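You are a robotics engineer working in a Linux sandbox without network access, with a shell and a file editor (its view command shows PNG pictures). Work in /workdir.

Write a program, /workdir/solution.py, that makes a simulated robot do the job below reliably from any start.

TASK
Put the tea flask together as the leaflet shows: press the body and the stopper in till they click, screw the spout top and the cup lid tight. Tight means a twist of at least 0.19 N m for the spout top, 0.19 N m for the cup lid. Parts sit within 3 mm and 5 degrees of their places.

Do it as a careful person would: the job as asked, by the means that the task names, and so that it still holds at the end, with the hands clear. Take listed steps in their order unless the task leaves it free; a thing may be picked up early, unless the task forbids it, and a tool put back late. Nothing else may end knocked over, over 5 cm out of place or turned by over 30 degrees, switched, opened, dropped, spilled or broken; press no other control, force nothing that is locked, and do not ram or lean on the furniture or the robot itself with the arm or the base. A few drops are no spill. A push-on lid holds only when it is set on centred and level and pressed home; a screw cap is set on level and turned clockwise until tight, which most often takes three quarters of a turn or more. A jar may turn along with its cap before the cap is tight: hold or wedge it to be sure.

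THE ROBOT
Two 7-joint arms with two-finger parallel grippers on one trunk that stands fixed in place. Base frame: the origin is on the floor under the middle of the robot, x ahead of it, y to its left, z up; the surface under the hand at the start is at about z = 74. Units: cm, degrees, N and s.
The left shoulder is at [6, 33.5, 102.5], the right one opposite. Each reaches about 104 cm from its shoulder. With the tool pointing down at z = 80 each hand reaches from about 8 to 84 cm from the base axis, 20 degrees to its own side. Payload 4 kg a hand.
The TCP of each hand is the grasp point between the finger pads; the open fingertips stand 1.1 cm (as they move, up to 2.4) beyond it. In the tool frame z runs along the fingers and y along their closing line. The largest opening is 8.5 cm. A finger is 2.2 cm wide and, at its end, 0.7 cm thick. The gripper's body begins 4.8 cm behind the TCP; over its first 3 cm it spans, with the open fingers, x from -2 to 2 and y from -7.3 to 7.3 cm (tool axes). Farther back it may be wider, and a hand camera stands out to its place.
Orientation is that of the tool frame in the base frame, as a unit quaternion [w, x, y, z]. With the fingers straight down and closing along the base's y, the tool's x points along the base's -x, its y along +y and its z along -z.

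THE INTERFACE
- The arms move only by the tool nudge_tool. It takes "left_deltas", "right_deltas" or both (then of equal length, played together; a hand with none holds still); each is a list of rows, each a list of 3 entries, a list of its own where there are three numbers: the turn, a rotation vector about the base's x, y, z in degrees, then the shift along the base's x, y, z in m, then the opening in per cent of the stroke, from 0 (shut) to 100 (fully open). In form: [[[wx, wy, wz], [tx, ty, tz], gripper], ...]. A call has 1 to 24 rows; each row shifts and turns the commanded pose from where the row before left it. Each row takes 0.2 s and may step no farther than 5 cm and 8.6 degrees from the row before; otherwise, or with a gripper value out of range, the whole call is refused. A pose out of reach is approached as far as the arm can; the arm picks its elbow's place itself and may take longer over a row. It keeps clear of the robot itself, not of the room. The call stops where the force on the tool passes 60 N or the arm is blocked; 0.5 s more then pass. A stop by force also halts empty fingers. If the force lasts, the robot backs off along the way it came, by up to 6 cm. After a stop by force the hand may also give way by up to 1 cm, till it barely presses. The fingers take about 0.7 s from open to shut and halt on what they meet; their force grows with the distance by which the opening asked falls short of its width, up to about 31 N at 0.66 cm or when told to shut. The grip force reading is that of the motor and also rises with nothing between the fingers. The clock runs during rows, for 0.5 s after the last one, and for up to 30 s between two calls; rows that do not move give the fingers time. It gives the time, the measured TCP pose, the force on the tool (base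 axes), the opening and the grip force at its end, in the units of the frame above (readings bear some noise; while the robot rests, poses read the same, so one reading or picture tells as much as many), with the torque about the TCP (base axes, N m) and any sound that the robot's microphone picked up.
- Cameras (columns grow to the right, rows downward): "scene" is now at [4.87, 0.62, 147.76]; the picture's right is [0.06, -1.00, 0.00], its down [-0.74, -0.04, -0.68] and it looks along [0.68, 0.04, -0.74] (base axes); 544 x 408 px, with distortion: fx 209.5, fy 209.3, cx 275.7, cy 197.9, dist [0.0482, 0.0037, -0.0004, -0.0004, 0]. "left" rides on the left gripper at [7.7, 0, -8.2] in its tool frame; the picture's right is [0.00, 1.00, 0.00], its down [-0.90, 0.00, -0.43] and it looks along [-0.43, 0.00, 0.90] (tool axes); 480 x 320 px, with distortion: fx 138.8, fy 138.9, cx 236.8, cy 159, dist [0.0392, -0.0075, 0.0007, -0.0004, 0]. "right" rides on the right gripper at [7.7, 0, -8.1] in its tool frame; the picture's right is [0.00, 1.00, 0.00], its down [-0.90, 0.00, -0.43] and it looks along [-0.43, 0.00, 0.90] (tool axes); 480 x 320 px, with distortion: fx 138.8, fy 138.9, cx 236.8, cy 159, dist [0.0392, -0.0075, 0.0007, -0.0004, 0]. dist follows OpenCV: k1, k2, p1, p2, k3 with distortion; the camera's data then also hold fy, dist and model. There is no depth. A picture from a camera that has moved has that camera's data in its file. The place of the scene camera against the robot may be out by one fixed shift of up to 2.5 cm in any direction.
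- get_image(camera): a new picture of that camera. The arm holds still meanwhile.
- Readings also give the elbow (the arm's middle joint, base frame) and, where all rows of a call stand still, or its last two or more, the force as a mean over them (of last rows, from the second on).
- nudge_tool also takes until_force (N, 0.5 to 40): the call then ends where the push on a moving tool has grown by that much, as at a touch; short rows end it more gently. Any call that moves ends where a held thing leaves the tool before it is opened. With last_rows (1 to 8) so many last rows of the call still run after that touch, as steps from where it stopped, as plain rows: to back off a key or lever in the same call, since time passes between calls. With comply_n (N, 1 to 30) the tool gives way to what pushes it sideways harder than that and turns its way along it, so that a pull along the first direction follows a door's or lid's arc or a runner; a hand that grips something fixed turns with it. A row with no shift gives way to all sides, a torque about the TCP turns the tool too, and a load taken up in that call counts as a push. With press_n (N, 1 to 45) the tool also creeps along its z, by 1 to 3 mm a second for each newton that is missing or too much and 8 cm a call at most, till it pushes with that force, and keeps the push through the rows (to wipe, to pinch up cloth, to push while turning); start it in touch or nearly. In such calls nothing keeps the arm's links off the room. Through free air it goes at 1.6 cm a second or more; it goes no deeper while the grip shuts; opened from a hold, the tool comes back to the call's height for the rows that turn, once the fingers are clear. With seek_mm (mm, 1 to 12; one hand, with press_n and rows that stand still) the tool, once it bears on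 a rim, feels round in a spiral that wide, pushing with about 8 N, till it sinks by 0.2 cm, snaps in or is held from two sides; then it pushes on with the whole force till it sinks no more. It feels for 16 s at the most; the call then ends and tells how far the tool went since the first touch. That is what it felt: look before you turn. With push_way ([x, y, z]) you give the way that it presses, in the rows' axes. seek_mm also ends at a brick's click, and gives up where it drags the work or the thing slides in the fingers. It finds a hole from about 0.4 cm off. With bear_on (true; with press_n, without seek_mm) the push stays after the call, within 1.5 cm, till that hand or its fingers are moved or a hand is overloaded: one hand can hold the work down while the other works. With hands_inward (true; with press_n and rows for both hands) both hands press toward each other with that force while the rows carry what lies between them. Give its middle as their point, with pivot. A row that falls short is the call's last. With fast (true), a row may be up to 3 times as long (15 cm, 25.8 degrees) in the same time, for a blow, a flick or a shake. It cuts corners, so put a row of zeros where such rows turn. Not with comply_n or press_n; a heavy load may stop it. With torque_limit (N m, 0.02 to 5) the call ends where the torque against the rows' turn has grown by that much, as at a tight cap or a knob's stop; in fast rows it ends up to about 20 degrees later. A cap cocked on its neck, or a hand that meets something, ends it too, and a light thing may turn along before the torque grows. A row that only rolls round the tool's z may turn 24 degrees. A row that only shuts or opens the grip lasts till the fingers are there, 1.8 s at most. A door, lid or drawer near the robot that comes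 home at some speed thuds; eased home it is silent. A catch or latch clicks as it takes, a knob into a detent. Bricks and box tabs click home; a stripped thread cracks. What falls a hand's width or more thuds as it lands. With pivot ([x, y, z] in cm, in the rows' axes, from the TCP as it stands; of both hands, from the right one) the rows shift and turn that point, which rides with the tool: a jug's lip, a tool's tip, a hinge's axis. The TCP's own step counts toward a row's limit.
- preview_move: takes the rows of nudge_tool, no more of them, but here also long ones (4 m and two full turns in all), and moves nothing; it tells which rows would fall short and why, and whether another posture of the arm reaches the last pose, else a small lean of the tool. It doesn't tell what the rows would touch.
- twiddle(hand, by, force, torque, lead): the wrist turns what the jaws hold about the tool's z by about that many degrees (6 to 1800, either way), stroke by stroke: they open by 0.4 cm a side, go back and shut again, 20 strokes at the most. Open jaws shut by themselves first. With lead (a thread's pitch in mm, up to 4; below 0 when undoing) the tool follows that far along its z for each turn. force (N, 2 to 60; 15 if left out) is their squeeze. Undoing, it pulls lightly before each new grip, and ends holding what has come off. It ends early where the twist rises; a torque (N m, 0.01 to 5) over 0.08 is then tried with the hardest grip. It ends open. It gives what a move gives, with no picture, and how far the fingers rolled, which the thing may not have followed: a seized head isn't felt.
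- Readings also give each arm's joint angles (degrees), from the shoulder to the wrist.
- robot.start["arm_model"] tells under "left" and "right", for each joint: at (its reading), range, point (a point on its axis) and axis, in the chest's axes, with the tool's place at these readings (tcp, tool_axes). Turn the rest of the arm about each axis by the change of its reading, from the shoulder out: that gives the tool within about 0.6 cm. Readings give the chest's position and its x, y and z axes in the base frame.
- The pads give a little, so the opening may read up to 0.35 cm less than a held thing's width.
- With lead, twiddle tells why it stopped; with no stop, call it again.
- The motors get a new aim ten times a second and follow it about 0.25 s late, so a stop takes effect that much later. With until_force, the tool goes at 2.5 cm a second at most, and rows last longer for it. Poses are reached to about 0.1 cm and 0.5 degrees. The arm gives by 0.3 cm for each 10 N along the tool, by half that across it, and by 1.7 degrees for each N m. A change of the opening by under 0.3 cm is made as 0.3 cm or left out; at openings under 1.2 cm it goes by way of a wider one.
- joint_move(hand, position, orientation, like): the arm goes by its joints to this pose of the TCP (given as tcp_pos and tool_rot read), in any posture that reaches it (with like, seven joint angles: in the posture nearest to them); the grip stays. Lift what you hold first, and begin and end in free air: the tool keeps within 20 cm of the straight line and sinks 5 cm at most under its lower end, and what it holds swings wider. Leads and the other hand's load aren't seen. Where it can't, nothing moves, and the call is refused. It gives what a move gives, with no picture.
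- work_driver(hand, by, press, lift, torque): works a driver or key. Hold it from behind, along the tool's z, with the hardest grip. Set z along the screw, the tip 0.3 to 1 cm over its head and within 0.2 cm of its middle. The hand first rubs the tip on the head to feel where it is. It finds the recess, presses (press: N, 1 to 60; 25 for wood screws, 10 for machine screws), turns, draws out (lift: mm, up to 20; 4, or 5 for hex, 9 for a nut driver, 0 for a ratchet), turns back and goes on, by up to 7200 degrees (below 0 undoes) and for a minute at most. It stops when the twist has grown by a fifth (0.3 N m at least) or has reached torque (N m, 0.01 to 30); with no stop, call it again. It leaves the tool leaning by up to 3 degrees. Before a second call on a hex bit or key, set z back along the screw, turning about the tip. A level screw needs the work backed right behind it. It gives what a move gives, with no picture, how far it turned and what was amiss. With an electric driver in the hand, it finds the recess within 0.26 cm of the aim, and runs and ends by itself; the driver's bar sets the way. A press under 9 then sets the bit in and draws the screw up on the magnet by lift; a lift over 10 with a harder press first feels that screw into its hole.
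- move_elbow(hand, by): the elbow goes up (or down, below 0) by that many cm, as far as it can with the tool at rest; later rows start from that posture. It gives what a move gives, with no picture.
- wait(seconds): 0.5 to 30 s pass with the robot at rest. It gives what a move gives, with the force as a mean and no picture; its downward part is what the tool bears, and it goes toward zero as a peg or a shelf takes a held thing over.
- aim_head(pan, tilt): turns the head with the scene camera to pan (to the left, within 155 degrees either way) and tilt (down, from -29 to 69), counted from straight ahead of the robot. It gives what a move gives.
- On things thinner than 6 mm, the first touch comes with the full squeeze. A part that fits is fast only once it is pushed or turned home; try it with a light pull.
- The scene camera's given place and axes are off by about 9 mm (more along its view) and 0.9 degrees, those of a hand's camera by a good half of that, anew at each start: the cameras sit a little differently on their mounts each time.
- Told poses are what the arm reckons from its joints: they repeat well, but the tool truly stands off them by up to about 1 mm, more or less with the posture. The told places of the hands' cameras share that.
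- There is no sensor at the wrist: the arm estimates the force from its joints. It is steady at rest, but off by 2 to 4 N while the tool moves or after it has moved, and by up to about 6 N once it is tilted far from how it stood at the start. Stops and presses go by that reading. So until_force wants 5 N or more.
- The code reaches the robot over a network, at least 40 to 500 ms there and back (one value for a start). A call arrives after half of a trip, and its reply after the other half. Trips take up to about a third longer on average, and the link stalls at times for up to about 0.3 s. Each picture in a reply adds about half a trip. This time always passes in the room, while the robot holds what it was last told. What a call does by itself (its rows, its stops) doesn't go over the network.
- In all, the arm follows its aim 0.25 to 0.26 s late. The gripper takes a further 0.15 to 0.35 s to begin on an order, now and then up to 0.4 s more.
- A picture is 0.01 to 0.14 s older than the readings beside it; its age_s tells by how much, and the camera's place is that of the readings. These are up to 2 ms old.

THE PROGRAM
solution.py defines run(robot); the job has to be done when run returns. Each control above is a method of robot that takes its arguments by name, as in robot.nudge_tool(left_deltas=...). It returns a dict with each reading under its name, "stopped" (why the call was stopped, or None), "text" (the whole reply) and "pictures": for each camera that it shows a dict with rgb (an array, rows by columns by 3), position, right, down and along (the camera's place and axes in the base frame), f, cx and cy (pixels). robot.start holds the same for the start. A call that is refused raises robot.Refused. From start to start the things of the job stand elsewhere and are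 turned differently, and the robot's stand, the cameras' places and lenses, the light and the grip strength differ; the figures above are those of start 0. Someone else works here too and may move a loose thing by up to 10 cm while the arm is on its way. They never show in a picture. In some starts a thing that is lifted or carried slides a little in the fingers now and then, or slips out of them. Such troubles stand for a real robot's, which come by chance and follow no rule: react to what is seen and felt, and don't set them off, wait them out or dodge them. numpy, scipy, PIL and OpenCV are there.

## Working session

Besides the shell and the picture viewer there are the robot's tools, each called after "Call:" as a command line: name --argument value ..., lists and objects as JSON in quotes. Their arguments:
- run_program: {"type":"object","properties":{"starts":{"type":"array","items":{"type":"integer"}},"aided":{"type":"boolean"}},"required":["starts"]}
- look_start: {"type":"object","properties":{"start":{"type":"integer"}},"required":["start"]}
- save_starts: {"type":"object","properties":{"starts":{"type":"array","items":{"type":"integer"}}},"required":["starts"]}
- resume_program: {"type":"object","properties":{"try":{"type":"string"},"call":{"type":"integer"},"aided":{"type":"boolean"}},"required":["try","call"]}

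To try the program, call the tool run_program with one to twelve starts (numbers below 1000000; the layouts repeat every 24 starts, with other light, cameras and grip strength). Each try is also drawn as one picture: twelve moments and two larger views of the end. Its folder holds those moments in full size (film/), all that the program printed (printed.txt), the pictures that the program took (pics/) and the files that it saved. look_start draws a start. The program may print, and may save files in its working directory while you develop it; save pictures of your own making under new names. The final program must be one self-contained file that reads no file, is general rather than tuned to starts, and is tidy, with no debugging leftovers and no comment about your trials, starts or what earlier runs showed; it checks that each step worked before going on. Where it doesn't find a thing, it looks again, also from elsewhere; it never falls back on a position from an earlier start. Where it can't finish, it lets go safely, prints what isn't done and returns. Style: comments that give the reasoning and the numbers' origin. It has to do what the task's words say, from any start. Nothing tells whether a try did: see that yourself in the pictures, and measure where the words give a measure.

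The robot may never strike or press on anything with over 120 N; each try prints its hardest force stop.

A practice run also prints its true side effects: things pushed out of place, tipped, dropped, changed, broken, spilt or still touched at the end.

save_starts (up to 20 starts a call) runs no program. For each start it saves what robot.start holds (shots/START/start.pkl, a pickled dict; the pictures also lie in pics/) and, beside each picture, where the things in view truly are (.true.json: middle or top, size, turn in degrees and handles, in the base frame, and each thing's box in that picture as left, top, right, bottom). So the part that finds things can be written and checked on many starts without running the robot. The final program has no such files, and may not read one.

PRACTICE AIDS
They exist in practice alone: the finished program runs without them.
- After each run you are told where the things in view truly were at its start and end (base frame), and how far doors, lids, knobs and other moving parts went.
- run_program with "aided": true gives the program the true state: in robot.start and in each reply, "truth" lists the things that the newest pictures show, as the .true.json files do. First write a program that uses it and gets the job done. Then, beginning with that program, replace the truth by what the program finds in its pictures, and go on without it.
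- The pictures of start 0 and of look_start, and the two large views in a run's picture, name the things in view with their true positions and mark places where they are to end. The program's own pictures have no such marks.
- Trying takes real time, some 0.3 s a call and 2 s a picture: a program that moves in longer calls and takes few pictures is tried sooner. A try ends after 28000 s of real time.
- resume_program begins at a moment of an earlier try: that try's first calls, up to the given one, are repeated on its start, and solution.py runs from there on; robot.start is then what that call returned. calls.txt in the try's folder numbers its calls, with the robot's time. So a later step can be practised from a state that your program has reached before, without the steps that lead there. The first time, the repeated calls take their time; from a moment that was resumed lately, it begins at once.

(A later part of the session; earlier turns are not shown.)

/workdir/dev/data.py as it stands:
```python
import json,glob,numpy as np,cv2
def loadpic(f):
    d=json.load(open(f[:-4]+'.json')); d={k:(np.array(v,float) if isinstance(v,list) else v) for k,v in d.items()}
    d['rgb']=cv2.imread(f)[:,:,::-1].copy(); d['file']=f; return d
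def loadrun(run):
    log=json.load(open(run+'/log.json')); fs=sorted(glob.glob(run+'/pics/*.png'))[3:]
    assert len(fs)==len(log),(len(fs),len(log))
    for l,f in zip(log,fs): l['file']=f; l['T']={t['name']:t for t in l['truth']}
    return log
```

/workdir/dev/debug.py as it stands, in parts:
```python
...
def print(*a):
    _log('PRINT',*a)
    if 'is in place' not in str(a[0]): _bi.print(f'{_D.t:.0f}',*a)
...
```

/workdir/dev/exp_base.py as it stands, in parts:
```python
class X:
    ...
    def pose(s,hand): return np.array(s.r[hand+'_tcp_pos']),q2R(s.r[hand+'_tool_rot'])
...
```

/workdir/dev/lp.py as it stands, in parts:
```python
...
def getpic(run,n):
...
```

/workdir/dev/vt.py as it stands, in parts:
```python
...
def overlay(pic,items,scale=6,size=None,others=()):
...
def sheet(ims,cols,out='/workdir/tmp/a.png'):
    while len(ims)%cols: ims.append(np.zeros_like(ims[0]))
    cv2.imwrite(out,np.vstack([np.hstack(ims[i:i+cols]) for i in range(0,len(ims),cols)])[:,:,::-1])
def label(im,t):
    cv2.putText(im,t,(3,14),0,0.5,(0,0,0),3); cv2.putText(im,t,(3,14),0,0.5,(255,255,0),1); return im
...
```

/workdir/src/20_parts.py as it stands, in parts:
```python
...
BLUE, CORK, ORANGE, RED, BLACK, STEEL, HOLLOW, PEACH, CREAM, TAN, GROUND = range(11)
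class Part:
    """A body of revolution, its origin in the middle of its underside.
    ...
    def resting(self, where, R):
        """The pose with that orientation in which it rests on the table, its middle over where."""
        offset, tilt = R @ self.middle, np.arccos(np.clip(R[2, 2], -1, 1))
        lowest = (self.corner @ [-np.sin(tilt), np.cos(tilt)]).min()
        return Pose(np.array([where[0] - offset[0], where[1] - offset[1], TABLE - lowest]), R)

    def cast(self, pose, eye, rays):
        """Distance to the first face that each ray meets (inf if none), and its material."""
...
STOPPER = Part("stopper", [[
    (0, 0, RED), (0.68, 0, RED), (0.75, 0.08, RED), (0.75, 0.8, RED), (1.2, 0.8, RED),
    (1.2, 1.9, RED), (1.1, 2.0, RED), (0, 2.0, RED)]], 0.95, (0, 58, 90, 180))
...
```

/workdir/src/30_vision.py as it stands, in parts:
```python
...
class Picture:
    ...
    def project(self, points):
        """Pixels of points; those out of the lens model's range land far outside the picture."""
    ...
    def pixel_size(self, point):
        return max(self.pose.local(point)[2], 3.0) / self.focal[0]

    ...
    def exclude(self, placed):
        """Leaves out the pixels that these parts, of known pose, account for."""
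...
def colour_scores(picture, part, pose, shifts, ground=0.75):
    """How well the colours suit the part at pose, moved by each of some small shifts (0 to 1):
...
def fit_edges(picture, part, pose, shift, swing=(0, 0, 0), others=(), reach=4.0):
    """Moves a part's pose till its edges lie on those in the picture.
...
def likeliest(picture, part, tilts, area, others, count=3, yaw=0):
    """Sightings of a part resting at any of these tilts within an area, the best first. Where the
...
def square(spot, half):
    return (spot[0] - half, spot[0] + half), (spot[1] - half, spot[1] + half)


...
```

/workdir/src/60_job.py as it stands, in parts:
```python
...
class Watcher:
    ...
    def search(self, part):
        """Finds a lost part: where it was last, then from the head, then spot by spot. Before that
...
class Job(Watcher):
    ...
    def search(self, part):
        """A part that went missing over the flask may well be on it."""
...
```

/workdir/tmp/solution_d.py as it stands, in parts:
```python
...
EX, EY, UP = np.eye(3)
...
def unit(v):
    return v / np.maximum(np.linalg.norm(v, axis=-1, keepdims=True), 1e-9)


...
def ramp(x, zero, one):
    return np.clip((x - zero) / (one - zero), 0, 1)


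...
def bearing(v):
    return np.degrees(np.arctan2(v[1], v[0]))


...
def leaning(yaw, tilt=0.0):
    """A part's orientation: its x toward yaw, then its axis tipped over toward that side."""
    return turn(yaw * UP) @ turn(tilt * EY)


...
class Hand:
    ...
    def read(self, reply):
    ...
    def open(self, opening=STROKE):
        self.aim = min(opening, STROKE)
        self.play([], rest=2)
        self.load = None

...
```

Call:
run_program --starts '[4100,4101,4102,4103,4104,4105]' --aided true

```text
start 4100: the program ran to its end; ended at 820 s after 363 calls; force stops 0; side effects: none; picture: runs/042_start4100/film.png
truly, at the start (base frame, cm): flask boot middle [60.3, -8.7, 74.8], turned 91.0 degrees; cork sleeve middle [68.8, 14.3, 76.4], turned 28.0 degrees; carry ring middle [56.3, 24.5, 74.4], turned -5.0 degrees; tea basket middle [52.4, -22.0, 77.0], turned 159.0 degrees; strainer lid middle [40.9, 2.8, 75.0], turned 129.0 degrees; flask body middle [70.3, 31.4, 76.6], turned -85.0 degrees; spout top middle [56.4, -0.3, 76.8], turned -77.0 degrees; stopper middle [59.8, -27.8, 75.0], turned -63.0 degrees; cup lid middle [73.9, -8.6, 76.4], turned -48.0 degrees
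truly, at the end (base frame, cm): flask boot middle [60.3, -8.7, 74.8], turned 91.0 degrees; cork sleeve middle [68.8, 14.3, 76.4], turned 28.0 degrees; carry ring middle [57.3, 0.9, 74.4], turned -2.0 degrees; tea basket middle [52.4, -22.0, 77.0], turned 159.0 degrees; strainer lid middle [40.9, 2.8, 75.0], turned 129.0 degrees; flask body middle [70.3, 31.4, 76.6], turned -85.0 degrees; spout top middle [47.4, -4.7, 76.8], turned -87.0 degrees; stopper middle [50.9, 11.4, 75.0], turned -48.0 degrees; cup lid middle [47.5, 17.5, 76.4], turned -16.0 degrees
150 DROP stopper from 16
172   id 90 true 90
220   => stopper true tilt 0
240 DROP spout top from 7
278   => spout top true tilt 0
302 DROP carry ring from 4
331   => carry ring true tilt 0
350 DROP cup lid from 2
397   => cup lid true tilt 0
420 DROP stopper from 4
443   id 58 true 180
456 the fingers didn't get hold of the stopper
476 the stopper lies otherwise than planned
503 the fingers didn't get hold of the stopper
529 the fingers didn't get hold of the stopper
586 the fingers didn't get hold of the stopper
613 the fingers didn't get hold of the stopper
633 the fingers didn't get hold of the stopper
653 the fingers didn't get hold of the stopper
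673 the fingers didn't get hold of the stopper
693 the fingers didn't get hold of the stopper
713 the stopper lies otherwise than planned
737 the fingers didn't get hold of the stopper
762 the fingers didn't get hold of the stopper
786 the fingers didn't get hold of the stopper
809 the fingers didn't get hold of the stopper
820 stopped: too much has gone wrong; not done: boot, body, cork sleeve, carry ring, tea basket, strainer lid, spout top, stopper, cup lid
cpu 100 pics 132 calls 363

start 4101: the program ran to its end; ended at 1228 s after 527 calls; force stops 0; side effects: none; picture: runs/042_start4101/film.png
truly, at the start (base frame, cm): flask boot middle [61.7, -16.6, 74.8], turned 167.0 degrees; cork sleeve middle [49.6, -2.4, 76.4], turned -106.0 degrees; carry ring middle [57.3, 26.3, 74.4], turned 104.0 degrees; tea basket middle [70.0, -18.3, 77.0], turned -68.0 degrees; strainer lid middle [62.1, -29.3, 75.0], turned 99.0 degrees; flask body middle [63.8, 4.6, 76.6], turned 156.0 degrees; spout top middle [34.3, -19.5, 76.8], turned -177.0 degrees; stopper middle [49.7, -20.5, 75.0], turned 82.0 degrees; cup lid middle [61.7, -6.9, 76.4], turned 114.0 degrees
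truly, at the end (base frame, cm): flask boot middle [61.7, -16.6, 74.8], turned 167.0 degrees; cork sleeve middle [49.6, -2.4, 76.4], turned -106.0 degrees; carry ring middle [57.3, 26.3, 74.4], turned 104.0 degrees; tea basket middle [46.6, 21.4, 77.0], turned -24.0 degrees; strainer lid middle [60.5, 14.5, 75.0], turned -5.0 degrees; flask body middle [62.4, 0.9, 76.6], turned -112.0 degrees; spout top middle [45.1, -14.1, 76.8], turned -168.0 degrees; stopper middle [69.1, 57.9, 75.0], turned 125.0 degrees; cup lid middle [45.6, 9.5, 76.4], turned 135.0 degrees
97 the stopper isn't where it was
144 DROP cup lid from 2
193   => cup lid true tilt 0
218 DROP spout top from 11
273   => spout top true tilt 0
298 DROP tea basket from 2
359   => tea basket true tilt 0
379 DROP stopper from 11
401   id 58 true 180
416 the fingers didn't get hold of the stopper
433 the fingers didn't get hold of the stopper
547 the fingers didn't get hold of the stopper
724 the fingers didn't get hold of the stopper
742 the fingers didn't get hold of the stopper
775   id 90 true 90
796   id 90 true 90
843   id 58 true 0
932   id 58 true 59
1023   => stopper true tilt 0
1051 DROP strainer lid from 11
1095   => strainer lid true tilt 0
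1120 DROP stopper from 11
1228 stopped: the stopper can't be found; not done: boot, body, cork sleeve, carry ring, tea basket, strainer lid, spout top, stopper, cup lid
cpu 135 pics 167 calls 527

start 4102: the program ran to its end; ended at 887 s after 346 calls; force stops 0; side effects: none; picture: runs/042_start4102/film.png
truly, at the start (base frame, cm): flask boot middle [55.3, 1.2, 74.8], turned -14.0 degrees; cork sleeve middle [46.7, -15.0, 76.4], turned -112.0 degrees; carry ring middle [73.6, -15.1, 74.4], turned -10.0 degrees; tea basket middle [56.5, -24.9, 77.0], turned 31.0 degrees; strainer lid middle [55.9, -12.8, 75.0], turned 82.0 degrees; flask body middle [68.5, 14.3, 76.6], turned 106.0 degrees; spout top middle [64.6, -26.7, 76.8], turned -101.0 degrees; stopper middle [64.3, -42.1, 75.0], turned 13.0 degrees; cup lid middle [51.1, -49.1, 76.4], turned -95.0 degrees
truly, at the end (base frame, cm): flask boot middle [55.3, 1.2, 74.8], turned -14.0 degrees; cork sleeve middle [45.6, -6.4, 76.4], turned -102.0 degrees; carry ring middle [73.6, -15.1, 74.4], turned -10.0 degrees; tea basket middle [56.5, -24.9, 77.0], turned 31.0 degrees; strainer lid middle [56.0, 24.7, 75.0], turned 172.0 degrees; flask body middle [68.5, 14.3, 76.6], turned 106.0 degrees; spout top middle [51.1, 14.2, 76.8], turned -59.0 degrees; stopper middle [44.9, 5.5, 75.0], turned -170.0 degrees; cup lid middle [51.1, -49.1, 76.4], turned -95.0 degrees
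134 DROP stopper from 2
156   id 90 true 90
261   => stopper true tilt 0
282 DROP cork sleeve from 16
316   => cork sleeve true tilt 0
337 DROP spout top from 7
396   => spout top true tilt 0
415 DROP strainer lid from 4
449   => strainer lid true tilt 0
473 DROP stopper from 16
504   id 90 true 90
562   id 58 true 0
632   id 58 true 59
680   id 58 true 0
725   id 58 true 58
774   => stopper true tilt 0
800 DROP strainer lid from 4
825   => strainer lid true tilt 0
836 the carry ring seems to have been moved
887 stopped: test over; tilts {'body': 90}; not done: boot, body, cork sleeve, carry ring, tea basket, strainer lid, spout top, stopper, cup lid
cpu 103 pics 115 calls 346

start 4103: the program ran to its end; ended at 1285 s after 521 calls; force stops 0; side effects: none; picture: runs/042_start4103/film.png
truly, at the start (base frame, cm): flask boot middle [51.8, 3.1, 74.8], turned -88.0 degrees; cork sleeve middle [70.8, -2.7, 76.4], turned -85.0 degrees; carry ring middle [62.9, 9.9, 74.4], turned -177.0 degrees; tea basket middle [58.9, -6.4, 77.0], turned -126.0 degrees; strainer lid middle [77.5, -14.6, 75.0], turned -11.0 degrees; flask body middle [78.1, 15.6, 76.6], turned 180.0 degrees; spout top middle [67.6, -22.8, 76.8], turned -52.0 degrees; stopper middle [52.5, -9.8, 75.0], turned -8.0 degrees; cup lid middle [53.6, -22.7, 76.4], turned 11.0 degrees
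truly, at the end (base frame, cm): flask boot middle [51.8, 3.1, 74.8], turned -88.0 degrees; cork sleeve middle [70.8, -2.7, 76.4], turned -85.0 degrees; carry ring middle [68.8, 9.0, 74.4], turned 163.0 degrees; tea basket middle [54.1, 16.0, 77.0], turned -17.0 degrees; strainer lid middle [63.8, 18.9, 75.0], turned 28.0 degrees; flask body middle [78.1, 15.6, 76.6], turned 180.0 degrees; spout top middle [44.4, -7.0, 76.8], turned -24.0 degrees; stopper middle [45.0, 17.5, 75.0], turned 168.0 degrees; cup lid middle [53.6, -22.7, 76.4], turned 11.0 degrees
112 DROP stopper from 11
139   id 180 true 180
240   => stopper true tilt 0
255 the fingers didn't get hold of the carry ring
312 DROP spout top from 11
346   => spout top true tilt 0
373 DROP tea basket from 11
393   id 86 true 86
473   => tea basket true tilt 0
493 DROP stopper from 7
516   id 180 true 180
620   id 90 true 90
683   id 58 true 0
757   id 58 true 58
804   => stopper true tilt 0
840 DROP strainer lid from 2
890   => strainer lid true tilt 0
913 DROP stopper from 16
931   id 180 true 180
1036   id 58 true 0
1078   id 58 true 59
1097 the stopper slipped out of the fingers
1121   id 90 true 90
1150 the stopper slipped out of the fingers
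1170   id 180 true 180
1274   => stopper true tilt 0
1285 stopped: test over; tilts {'body': 90}; not done: boot, body, cork sleeve, carry ring, tea basket, strainer lid, spout top, stopper, cup lid
cpu 143 pics 163 calls 521

start 4104: the program ran to its end; ended at 761 s after 302 calls; force stops 0; side effects: none; picture: runs/042_start4104/film.png
truly, at the start (base frame, cm): flask boot middle [60.9, 18.6, 74.8], turned 133.0 degrees; cork sleeve middle [70.4, 35.5, 76.4], turned -98.0 degrees; carry ring middle [57.8, -7.0, 74.4], turned 99.0 degrees; tea basket middle [74.3, 4.9, 77.0], turned 33.0 degrees; strainer lid middle [77.6, -30.8, 75.0], turned -120.0 degrees; flask body middle [85.2, 19.8, 76.6], turned -137.0 degrees; spout top middle [71.1, 14.8, 76.8], turned -123.0 degrees; stopper middle [79.1, -14.0, 75.0], turned 16.0 degrees; cup lid middle [70.0, -12.5, 76.4], turned 89.0 degrees
truly, at the end (base frame, cm): flask boot middle [60.9, 18.6, 74.8], turned 133.0 degrees; cork sleeve middle [43.0, -11.7, 76.4], turned -153.0 degrees; carry ring middle [51.2, -2.9, 74.4], turned 131.0 degrees; tea basket middle [74.3, 4.9, 77.0], turned 33.0 degrees; strainer lid middle [60.1, 33.9, 75.0], turned -31.0 degrees; flask body middle [85.2, 19.8, 76.6], turned -137.0 degrees; spout top middle [50.1, 13.1, 76.8], turned -129.0 degrees; stopper middle [57.1, 3.9, 75.0], turned -80.0 degrees; cup lid middle [70.0, -12.5, 76.4], turned 89.0 degrees
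118 DROP stopper from 2
146   id 58 true 58
216   => stopper true tilt 0
234 DROP carry ring from 4
284   => carry ring true tilt 0
310 DROP spout top from 11
343   => spout top true tilt 0
371 DROP cork sleeve from 2
420   => cork sleeve true tilt 0
445 DROP stopper from 4
482   id 90 true 90
556   => stopper true tilt 0
586 DROP strainer lid from 7
617   id 136 true 137
735   => strainer lid true tilt 0
741 the strainer lid seems to have been moved
761 stopped: test over; tilts {'body': 90}; not done: boot, body, cork sleeve, carry ring, tea basket, strainer lid, spout top, stopper, cup lid
cpu 83 pics 103 calls 302

start 4105: the program ran to its end; ended at 1097 s after 459 calls; force stops 0; side effects: none; picture: runs/042_start4105/film.png
truly, at the start (base frame, cm): flask boot middle [65.0, -23.2, 74.8], turned -161.0 degrees; cork sleeve middle [70.7, -10.1, 76.4], turned 114.0 degrees; carry ring middle [43.3, -5.7, 74.4], turned 65.0 degrees; tea basket middle [48.6, -31.4, 77.0], turned -174.0 degrees; strainer lid middle [62.1, -4.9, 75.0], turned -141.0 degrees; flask body middle [63.6, 13.8, 76.6], turned -61.0 degrees; spout top middle [69.2, -34.3, 76.8], turned 71.0 degrees; stopper middle [61.6, -12.8, 75.0], turned -107.0 degrees; cup lid middle [57.5, -32.3, 76.4], turned 107.0 degrees; leaflet middle [92.2, -8.4, 87.3], turned -90.0 degrees
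truly, at the end (base frame, cm): flask boot middle [43.1, -5.1, 74.8], turned -133.0 degrees; cork sleeve middle [54.1, 7.0, 76.4], turned 134.0 degrees; carry ring middle [64.6, 29.9, 74.4], turned 163.0 degrees; tea basket middle [54.0, 26.4, 77.0], turned -66.0 degrees; strainer lid middle [51.1, 35.4, 75.0], turned -124.0 degrees; flask body middle [63.1, 14.5, 80.2], turned -69.0 degrees; spout top middle [42.0, 7.0, 76.8], turned 120.0 degrees; stopper middle [54.5, -3.5, 75.0], turned -5.0 degrees; cup lid middle [48.2, 17.4, 76.4], turned 152.0 degrees
115 DROP stopper from 7
151   id 58 true 180
232 the fingers didn't get hold of the carry ring
547 the fingers didn't get hold of the stopper
557 the stopper lies otherwise than planned
567 the stopper lies otherwise than planned
653 the fingers didn't get hold of the stopper
671 the stopper lies otherwise than planned
721 the fingers didn't get hold of the stopper
766 the fingers didn't get hold of the stopper
784 the fingers didn't get hold of the stopper
802 the fingers didn't get hold of the stopper
873 the fingers didn't get hold of the stopper
908 the fingers didn't get hold of the stopper
936 the stopper lies otherwise than planned
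993 the fingers didn't get hold of the stopper
1011 the fingers didn't get hold of the stopper
1037 the fingers didn't get hold of the stopper
1096 stopped: the parts can't be set out; not done: boot, body, cork sleeve, carry ring, tea basket, strainer lid, spout top, stopper, cup lid
cpu 96 pics 134 calls 459
```

```bash
cd /workdir; cat > dev/iddata.py <<'E'
import sys,re
_a=sys.argv; sys.argv=sys.argv[:1]; _n=__name__; __name__='x'
exec(open('/workdir/dev/lp.py').read())
sys.argv=_a; __name__=_n
def cases(batches,name=None):
    out=[]
    for run in sorted(sum([glob.glob(f'runs/{b}_*') for b in batches],[])):
        cur=None
        for l in open(run+'/log.txt'):
            if ' IDENT ' in l: cur=dict(run=run,pics=[],name=re.search(r'IDENT (.*?) \[',l)[1])
            m=re.search(r'pic (\d+) (left|right)',l)
            if m and cur: cur['pics'].append(int(m[1]))
            if 'IDENTIFIED' in l:
                m=re.search(r'true (\d+) \[(.*)\]',l)
                cur['tilt']=int(m[1]); cur['centre']=np.array(m[2].split(),float); cur['said']=l.split(cur['name'])[1].split('true')[0]
                if (name is None or cur['name']==name) and len(cur['pics'])>1: out.append(cur)
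                cur=None
    return out
E
cat > tmp/i1.py <<'E'
exec(open('/workdir/dev/iddata.py').read())
C=cases(['042'],'stopper'); ims=[]
print(len(C),[(c['tilt'],c['said']) for c in C])
pick=[[c for c in C if abs(c['tilt']-t)<3][k] for t in (0,58,90,180) for k in (0,2)]
for c in pick:
    for n in c['pics']:
        pic,d=getpic(c['run'],n); t=min(STOPPER.tilts,key=lambda t:abs(t-c['tilt']))
        s=likeliest(pic,STOPPER,[t],square(c['centre'],2),[])[0]
        im=overlay(pic,[(STOPPER,s.fit.pose)],size=int(2.0/pic.pixel_size(c['centre'])))
        ims.append(cv2.resize(label(im,f"{c['tilt']} {s.score:.2f} m{s.fit.match:.2f} D{np.linalg.norm(pic.pose.p-c['centre']):.0f} b{bearing(s.fit.pose.R[:,2]):.0f}"),(250,250)))
sheet(ims,6)
E
python3 tmp/i1.py
```

```text
35 [(90, ' True 90 80 '), (0, ' True 0 2 '), (180, ' True 58 17 '), (0, ' True 0 -53 '), (180, ' True 58 -94 '), (90, ' True 90 -75 '), (0, ' True 58 -14 '), (59, ' True 58 -124 '), (0, ' True 0 -48 '), (90, ' True 90 -106 '), (0, ' True 0 91 '), (90, ' True 90 -123 '), (0, ' True 58 -39 '), (59, ' True 58 -158 '), (0, ' True 58 -40 '), (58, ' True 58 -155 '), (0, ' True 0 51 '), (180, ' True 180 156 '), (0, ' True 0 -45 '), (180, ' True 180 156 '), (90, ' True 90 148 '), (0, ' True 58 4 '), (58, ' True 58 -147 '), (0, ' True 0 -16 '), (180, ' True 180 145 '), (0, ' True 58 -14 '), (59, ' True 58 -150 '), (90, ' True 90 -155 '), (180, ' True 180 134 '), (0, ' True 0 9 '), (58, ' True 58 -89 '), (0, ' True 0 -42 '), (90, ' True 90 -73 '), (0, ' True 0 -103 '), (180, ' True 58 23 ')]
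```

View /workdir/tmp/a.png

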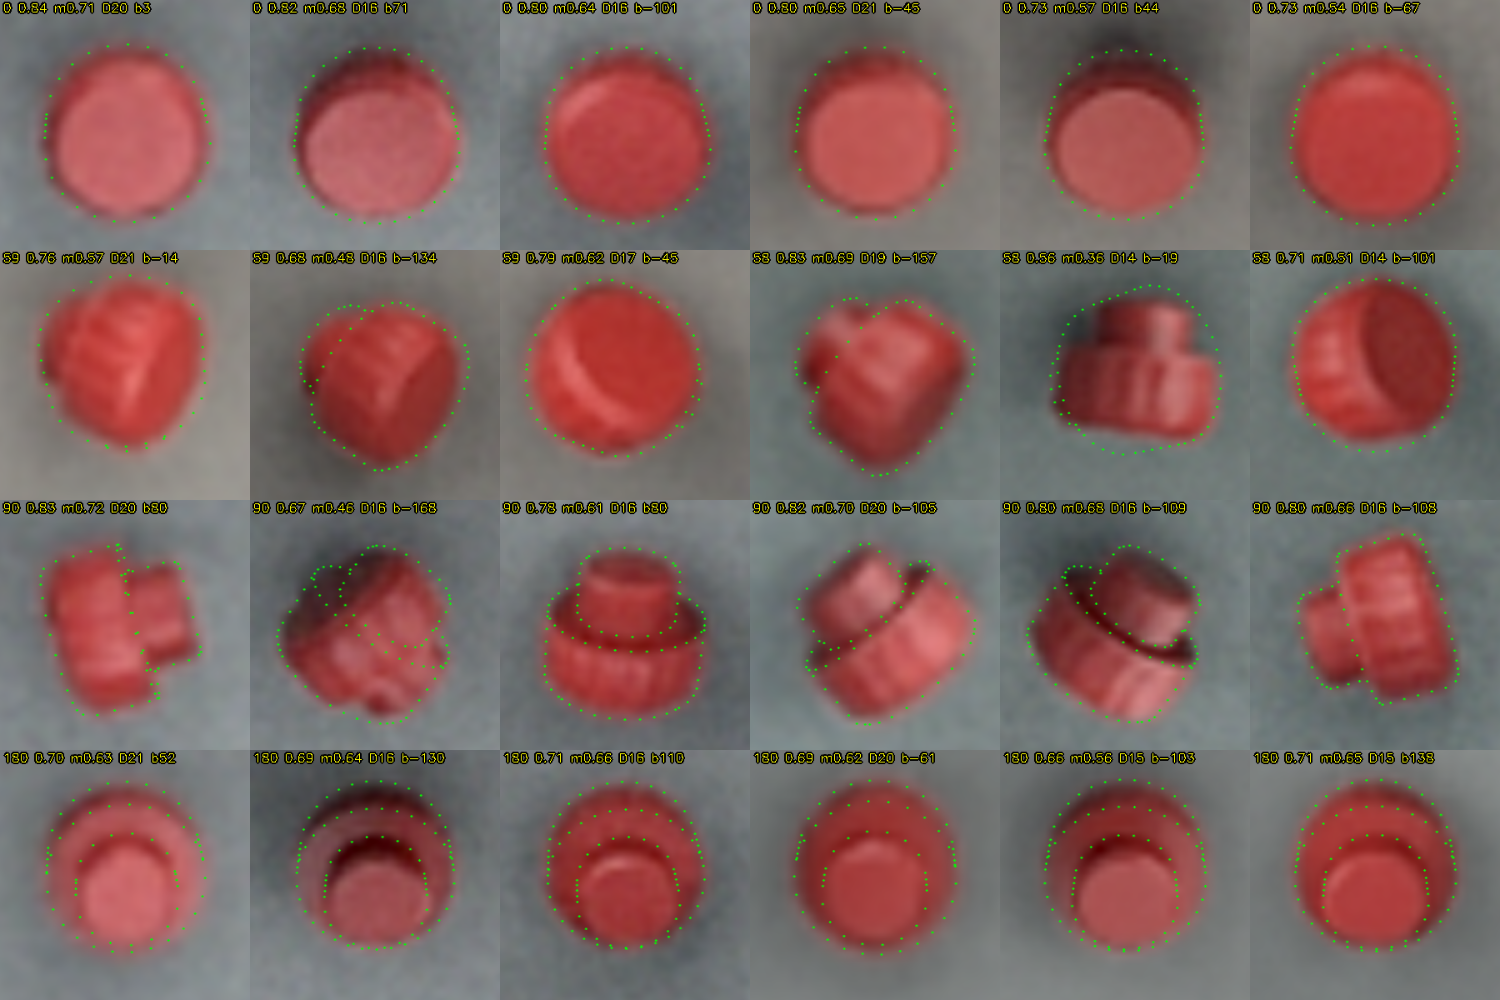

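```bash
cd /workdir; cat > tmp/i2.py <<'E'
exec(open('/workdir/dev/iddata.py').read())
import time
C=cases(sys.argv[1].split(','),'stopper'); out=[]
SH=Part("stopper", [[(0, 0, RED), (0.75, 0, RED), (0.75, 0.8, RED), (1.2, 0.8, RED),(1.2, 2.0, RED), (0, 2.0, RED)]], 0.95, (0, 58, 90, 180))
H=[(0,0),(180,0)]+[(t,y) for t in (58,90) for y in range(0,360,15)]
def patch(pic,c):
    eye=pic.pose.p; way=unit(c-eye); a=unit(np.cross(way,UP+0.01*EX)); t=np.linspace(-2.0,2.0,44)
    plane=(c+t[:,None,None]*a+t[:,None]*np.cross(way,a)).reshape(-1,3); uv=pic.project(plane).astype(np.float32)
    return plane,cv2.remap(pic.rgb,uv[:,:1].reshape(44,44),uv[:,1:].reshape(44,44),cv2.INTER_LINEAR).reshape(-1,3)
for c in C[int(sys.argv[2])::2]:
    R=[]
    for n in c['pics']:
        pic,d=getpic(c['run'],n); pic.exclude([]); rows=[]
        plane,rgb=patch(pic,c['centre']); rays=unit(plane-pic.pose.p)
        red=np.log((rgb[:,0]+6)/(rgb[:,1]+6)); red-=np.percentile(red,25); m=np.clip(red/(0.8*np.percentile(red,88)),0,1); m=ramp(m,0.15,0.85)
        for t,y in H:
            pose=STOPPER.resting(c['centre'],leaning(y,t))
            f1=fit_edges(pic,STOPPER,pose,(1,1,0),(0,0,3*(t%180>0)),reach=6.0)
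            f2=fit_edges(pic,SH,f1.pose,(.3,.3,0),(0,0,3*(t%180>0)),reach=3.0)
            dist,mat=STOPPER.cast(f1.pose,pic.pose.p,rays); hit=np.isfinite(dist)
            h=cv2.GaussianBlur(hit.reshape(44,44).astype(np.float32),(0,0),1.0).ravel()
            iou=np.minimum(h,m).sum()/np.maximum(h,m).sum()
            rows.append((f1.match,f2.match,iou,colour_scores(pic,STOPPER,f1.pose,np.zeros((1,3)))[0]))
        R.append(rows)
    out.append((c,np.array(R)))
pickle.dump((H,out),open(f'tmp/i2_{sys.argv[2]}.pkl','wb'))
E
cat > tmp/i3.py <<'E'
import pickle,numpy as np
H,a=pickle.load(open('tmp/i2_0.pkl','rb')); a+=pickle.load(open('tmp/i2_1.pkl','rb'))[1]; T=np.array([h[0] for h in H])
for name,f in dict(old=lambda R:np.sqrt(R[...,0]*R[...,3]),sharp=lambda R:np.sqrt(R[...,1]*R[...,3]),iou=lambda R:R[...,2],both=lambda R:R[...,2]*np.sqrt(R[...,1])).items():
    M={}
    for c,R in a:
        s=f(R).mean(0); t=min((0,58,90,180),key=lambda t:abs(t-c['tilt']))
        M.setdefault(t,[]).append(s[T==t].max()-s[T!=t].max())
    print(name); [print('  ',t,np.sort(v).round(3)) for t,v in sorted(M.items())]
E
export OMP_NUM_THREADS=1 OPENBLAS_NUM_THREADS=1; time (python3 tmp/i2.py 042 0 & python3 tmp/i2.py 042 1; wait); python3 tmp/i3.py
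```

```text
old
   0 [-0.01  -0.003  0.     0.002  0.004  0.005  0.009  0.009  0.012  0.015
  0.018  0.032  0.037  0.039  0.063]
   58 [0.047 0.097 0.099 0.105 0.127 0.154]
   90 [0.102 0.108 0.112 0.114 0.128 0.129 0.138]
   180 [0.059 0.08  0.083 0.087 0.096 0.1   0.102]
sharp
   0 [-0.008 -0.005  0.01   0.015  0.016  0.016  0.017  0.019  0.019  0.025
  0.025  0.03   0.034  0.049  0.052]
   58 [-0.027  0.051  0.052  0.069  0.087  0.111]
   90 [0.065 0.07  0.088 0.089 0.099 0.102 0.144]
   180 [0.083 0.108 0.111 0.127 0.134 0.138 0.139]
iou
   0 [-0.003  0.001  0.005  0.01   0.011  0.013  0.013  0.014  0.014  0.015
  0.016  0.016  0.018  0.023  0.026]
   58 [0.028 0.033 0.045 0.048 0.055 0.057]
   90 [0.029 0.03  0.032 0.034 0.036 0.045 0.05 ]
   180 [0.024 0.025 0.028 0.03  0.038 0.043 0.044]
both
   0 [0.016 0.021 0.024 0.027 0.028 0.034 0.035 0.038 0.039 0.042 0.043 0.053
 0.053 0.06  0.062]
   58 [-0.008  0.079  0.081  0.093  0.102  0.126]
   90 [0.088 0.09  0.092 0.096 0.109 0.123 0.162]
   180 [0.113 0.128 0.128 0.142 0.145 0.152 0.166]
real	0m54.377s
user	1m44.257s
sys	0m0.267s
```

```bash
cd /workdir; show(){ grep -v '  pic\|      fit' runs/$1/log.txt | awk -v a=$2 -v b=$3 '$1>=a && $1<=b' | cut -c1-190; }; show 042_start4103 240 275; echo; show 042_start4105 212 250; echo; show 042_start4103 1078 1150 | grep -v locate
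```

```text
 240.3 c91    . nudge l 23  [42.39, 6.46, 80.94] F [-0.8, -1.0, 0.7] w 8.52 q [11, 44, -39, 103, 37, 47, 39]  
 240.3 c92   record stopper [42.1   5.56 74.  ] 0 0.3 err[-0.    0.06 -0.  ] tilt0
 240.3 c92 IDENTIFIED stopper True 0 -45 true 0 [42.1  5.5 75. ]
 240.3 c92 PRINT   => stopper true tilt 0
 240.3 c92 PICK carry ring left [64.52 10.21 76.18] [-9. -0. -0.] 0.0
 246.4 c93    . nudge l 18  [64.46, 10.34, 81.16] F [0.6, -0.3, 0.9] w 8.52 q [14, 57, -15, 61, 14, 64, -20]  
 246.4 c95     locate carry ring 0.83 D17 err[0.01 0.14 0.  ] tilt0
 246.4 c95     locate cork sleeve 0.75 D19 err[0.05 0.01 0.  ] tilt0
 246.4 c95     locate tea basket 0.59 D25 err[-0.04 -0.01  0.05] tilt0
 249.1 c96    . nudge l 4  [64.47, 10.11, 81.15] F [-0.2, -0.3, 0.7] w 7.44 q [15, 57, -15, 61, 14, 64, -20]  
 252.4 c97    . nudge l 13 {'until_force': 10.0} [64.5, 10.08, 76.07] F [0.1, -0.3, 2.0] w 7.44 q [15, 61, -14, 62, 14, 58, -20]  
 254.7 c98    . nudge l 2  [64.54, 10.02, 76.43] F [1.9, -1.1, 5.2] w 2.04 q [15, 60, -14, 62, 14, 59, -21]  
 254.7 c98 PRINT the fingers didn't get hold of the carry ring
 256.6 c99    . nudge l 2  [64.52, 10.02, 76.42] F [0.8, -0.3, 1.3] w 4.08 q [15, 60, -14, 62, 14, 59, -20]  
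 260.8 c100    . nudge l 10 {'until_force': 20.0} [64.48, 10.11, 84.16] F [-0.9, -1.3, 0.1] w 4.08 q [15, 55, -15, 59, 13, 68, -20]  
 260.8 c101   SUSPECTS {'strict': True} ['body', 'carry ring']
 264.7 c102    . nudge l 12  [72.72, 17.01, 93.94] F [-1.3, -0.6, 0.9] w 8.52 q [6, 47, -16, 58, 14, 62, -7]  
 264.7 c103     locate body 0.71 D28 err[ 0.12  0.08 -0.  ] tilt90
 267.6 c104    . nudge l 9  [63.46, 10.47, 86.8] F [-0.1, -0.5, 1.5] w 8.52 q [14, 52, -17, 61, 14, 69, -8]  
 267.6 c105     locate cork sleeve 0.67 D23 err[ 0.04  0.06 -0.  ] tilt0
 267.6 c105     locate carry ring none
 267.6 c105   LOSE carry ring [64.46 10.12 74.4 ] [70.28  8.55 74.4 ]
 267.6 c105     locate tea basket 0.77 D28 err[0.01 0.09 0.05] tilt0
 267.6 c105 SEARCH carry ring [64.46 10.12 74.4 ] [70.28  8.55 74.4 ]
 270.6 c106    . nudge l 8  [63.58, 10.5, 94.03] F [0.1, -0.4, 1.5] w 8.52 q [14, 49, -19, 54, 14, 80, -7]  
 270.6 c107 IDENT carry ring [70.3  8.6 74.4]
 273.7 c108    . nudge l 9  [69.43, 9.05, 84.84] F [1.5, -1.0, -1.3] w 8.52 q [16, 63, -16, 40, 15, 79, -5]  

 212.2 c80    . nudge r 21 {'until_force': 20.0} [41.93, 6.94, 78.94] F [1.2, -1.9, 0.9] w 5.49 q [42, 47, -9, 86, 10, 47, -8]  
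 214.9 c81    . nudge r 10 {'until_force': 6.0} [42.0, 7.03, 77.3] F [0.9, -1.0, 1.2] w 5.49 q [43, 49, -9, 86, 10, 45, -8]  
 216.6 c82    . nudge r 2  [42.0, 7.03, 77.3] F [0.3, -0.5, 0.1] w 7.56 q [43, 49, -9, 86, 10, 45, -7]  
 216.6 c82   record spout top [42.  7. 74.] 0 2.0 err[0. 0. 0.] tilt0
 218.7 c83    . nudge r 7  [41.96, 7.03, 83.54] F [3.1, 0.7, -1.0] w 7.56 q [42, 43, -10, 84, 9, 53, -7]  
 220.2 c84    . nudge r 2  [41.96, 7.03, 83.53] F [3.1, 0.9, -0.9] w 8.53 q [42, 43, -10, 84, 9, 53, -7]  
 220.2 c85     locate spout top 0.75 D21 err[-0.06 -0.01 -0.  ] tilt0
 220.2 c85     locate cork sleeve 0.64 D20 err[ 0.03 -0.04 -0.  ] tilt0
 220.2 c85     locate stopper 0.62 D26 err[-0.13  0.26  0.12] tilt180
 220.2 c85     locate strainer lid 0.65 D29 err[ 0.08 -0.2   0.03] tilt0
 220.2 c85 PICK carry ring right [42.69 -7.   76.18] [51. -0. -0.] 0.1
 224.0 c86    . nudge r 10  [42.65, -7.04, 81.24] F [1.5, -1.0, 0.3] w 8.53 q [27, 37, -12, 104, 10, 40, 6]  
 224.0 c88     locate spout top 0.74 D19 err[-0.06 -0.04 -0.  ] tilt0
 224.0 c88     locate carry ring 0.85 D18 err[-0.04  0.01  0.  ] tilt0
 226.6 c89    . nudge r 4  [42.64, -7.13, 81.25] F [1.6, -1.5, 0.0] w 7.44 q [27, 37, -12, 104, 11, 40, 6]  
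 229.9 c90    . nudge r 13 {'until_force': 10.0} [42.69, -7.12, 76.21] F [3.8, -0.8, -0.2] w 7.44 q [29, 42, -10, 106, 12, 32, 5]  
 232.0 c91    . nudge r 2  [42.64, -7.04, 76.34] F [2.0, -0.1, 2.8] w 0.0 q [28, 42, -10, 106, 12, 33, 5]  
 232.0 c91 PRINT the fingers didn't get hold of the carry ring
 233.9 c92    . nudge r 2  [42.66, -7.09, 76.37] F [3.4, -1.1, 0.0] w 2.01 q [29, 42, -10, 106, 12, 33, 5]  
 238.1 c93    . nudge r 10 {'until_force': 20.0} [42.68, -7.08, 84.25] F [0.4, 0.2, -1.4] w 2.01 q [27, 34, -12, 103, 10, 44, 7]  
 238.1 c94   SUSPECTS {'strict': True} ['carry ring', 'stopper', 'strainer lid']
 240.8 c95    . nudge r 7  [41.77, -7.68, 86.84] F [0.8, 0.4, 0.4] w 8.49 q [29, 30, -9, 103, 6, 48, -5]  
 240.8 c96     locate carry ring none
 240.8 c96   LOSE carry ring [42.61 -7.09 74.4 ] [ 37.2  -12.77  74.4 ]
 240.8 c96     locate spout top 0.78 D25 err[-0.07 -0.02 -0.  ] tilt0
 240.8 c96 SEARCH carry ring [42.61 -7.09 74.4 ] [ 37.2  -12.77  74.4 ]
 243.6 c97    . nudge r 8  [41.77, -7.72, 93.99] F [1.4, -1.1, -0.1] w 8.49 q [28, 24, -10, 97, 5, 59, -4]  
 243.6 c98 IDENT carry ring [ 37.04 -12.86  74.4 ]
 246.8 c99    . nudge r 10  [36.17, -13.44, 84.79] F [1.0, -0.5, 1.0] w 8.49 q [26, 25, -8, 119, 6, 38, -5]  

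1085.1 c435    . nudge l 20  [43.49, 12.2, 82.09] F [-0.5, -0.1, 0.7] w 8.52 q [46, 35, -6, 120, 62, 38, 46]  
1087.8 c438    . nudge l 4  [43.46, 12.28, 82.08] F [0.2, -1.3, 1.1] w 4.44 q [45, 34, -6, 121, 64, 36, 45]  
1091.2 c439    . nudge l 13 {'until_force': 10.0} [43.43, 12.21, 76.99] F [0.0, -0.9, 1.6] w 4.44 q [50, 42, 0, 122, 73, 30, 33]  
1092.7 c440    . nudge l 2  [43.42, 12.23, 76.98] F [0.0, -0.9, 1.6] w 2.33 q [50, 42, 0, 122, 73, 30, 33]  
1094.2 c441    . nudge l 4  [43.49, 12.22, 79.01] F [0.4, -1.8, 0.4] w 2.33 q [48, 38, -2, 122, 69, 32, 38]  
1094.2 c441 SET [45. 13. 74.] 0 [32. 28. -0.]
1096.8 c442    . nudge l 24  [43.8, 12.28, 79.25] F [0.9, -1.5, 1.2] w 0.0 q [28, 41, -11, 102, 24, 46, 38] stopped in row 11 (left hand): the held thing left the tool; the commanded pose is
1096.8 c442 PRINT the stopper slipped out of the fingers
1096.8 c442   LOSE stopper [43.8  12.28 79.25] [44.8 12.4 75.2]
1098.5 c443    . nudge l 2  [43.81, 12.3, 79.21] F [-0.5, -1.7, 1.6] w 1.99 q [28, 41, -11, 102, 24, 46, 38]  
1102.7 c444    . nudge l 10 {'until_force': 20.0} [43.78, 12.26, 87.25] F [0.0, -1.7, 0.3] w 1.99 q [26, 33, -14, 98, 20, 58, 42]  
1102.7 c445   SUSPECTS {'strict': True} ['strainer lid', 'carry ring', 'body', 'tea basket']
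1102.7 c445 SEARCH stopper [43.8  12.28 79.25] [44.9 12.2 75.2]
1107.0 c446    . nudge l 14  [42.89, 12.76, 94.12] F [-1.7, -0.6, 0.7] w 8.52 q [26, 22, -4, 100, 2, 58, -1]  
1107.0 c447 IDENT stopper [44.84 12.31 75.2 ]
1110.5 c448    . nudge l 8  [44.03, 12.8, 86.13] F [-0.6, -1.8, 2.2] w 8.52 q [25, 30, -3, 105, 2, 46, -2]  
1115.5 c450    . nudge l 14  [44.18, 11.72, 81.29] F [0.2, -0.8, 0.6] w 8.52 q [39, 36, 15, 107, -13, 40, -58]  
1120.6 c452    . nudge l 15  [44.21, 12.96, 81.21] F [-0.6, -1.1, 1.1] w 8.52 q [22, 35, -8, 107, 7, 38, 4]  
1120.6 c453   record stopper [45.9  12.74 75.2 ] 90 0.3 err[ 0.09  0.11 -0.  ] tilt90
1120.6 c453 IDENTIFIED stopper True 90 -155 true 90 [44.9 12.2 75.2]
1120.6 c453 PRINT   id 90 true 90
1126.2 c454    . nudge l 11  [53.23, 16.3, 92.1] F [0.2, 0.4, 0.4] w 8.52 q [17, 32, -4, 86, 2, 61, -1]  
1129.6 c456    . nudge l 10  [66.33, 10.12, 86.1] F [-0.5, -1.0, 1.2] w 8.52 q [19, 45, -3, 76, 3, 44, -2]  
1129.6 c457 PICK stopper left [42.91 11.32 76.73] [-155.  -38.   -0.] 1.8
1135.8 c458    . nudge l 23  [42.91, 11.32, 81.66] F [-0.2, -1.1, 1.6] w 8.52 q [51, 38, -7, 124, 76, 43, 29]  
1138.5 c461    . nudge l 4  [42.92, 11.43, 81.67] F [0.0, -0.7, 0.3] w 4.44 q [52, 38, -6, 124, 78, 42, 28]  
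1141.6 c462    . nudge l 12 {'until_force': 10.0} [42.89, 11.38, 76.75] F [-1.4, -0.3, -0.1] w 4.44 q [53, 46, -5, 124, 87, 41, 16]  
1143.5 c463    . nudge l 2  [42.9, 11.38, 76.77] F [-1.4, -0.4, -0.1] w 2.33 q [53, 46, -5, 124, 87, 41, 16]  
1145.0 c464    . nudge l 4  [42.87, 11.39, 78.73] F [0.2, -1.5, 1.6] w 2.33 q [52, 42, -5, 125, 84, 41, 21]  
1145.0 c464 SET [57.  32.5 74. ] 0 [119.  52.  -0.]
1149.8 c465    . nudge l 24  [49.79, 20.55, 81.05] F [-0.9, -2.3, 1.7] w 0.0 q [11, 36, -6, 106, 6, 35, 8] stopped in row 21 (left hand): the held thing left the tool; the commanded pose is 
1149.8 c465 PRINT the stopper slipped out of the fingers
1149.8 c465   LOSE stopper [49.79 20.55 81.05] [48.7 18.7 75. ]
```

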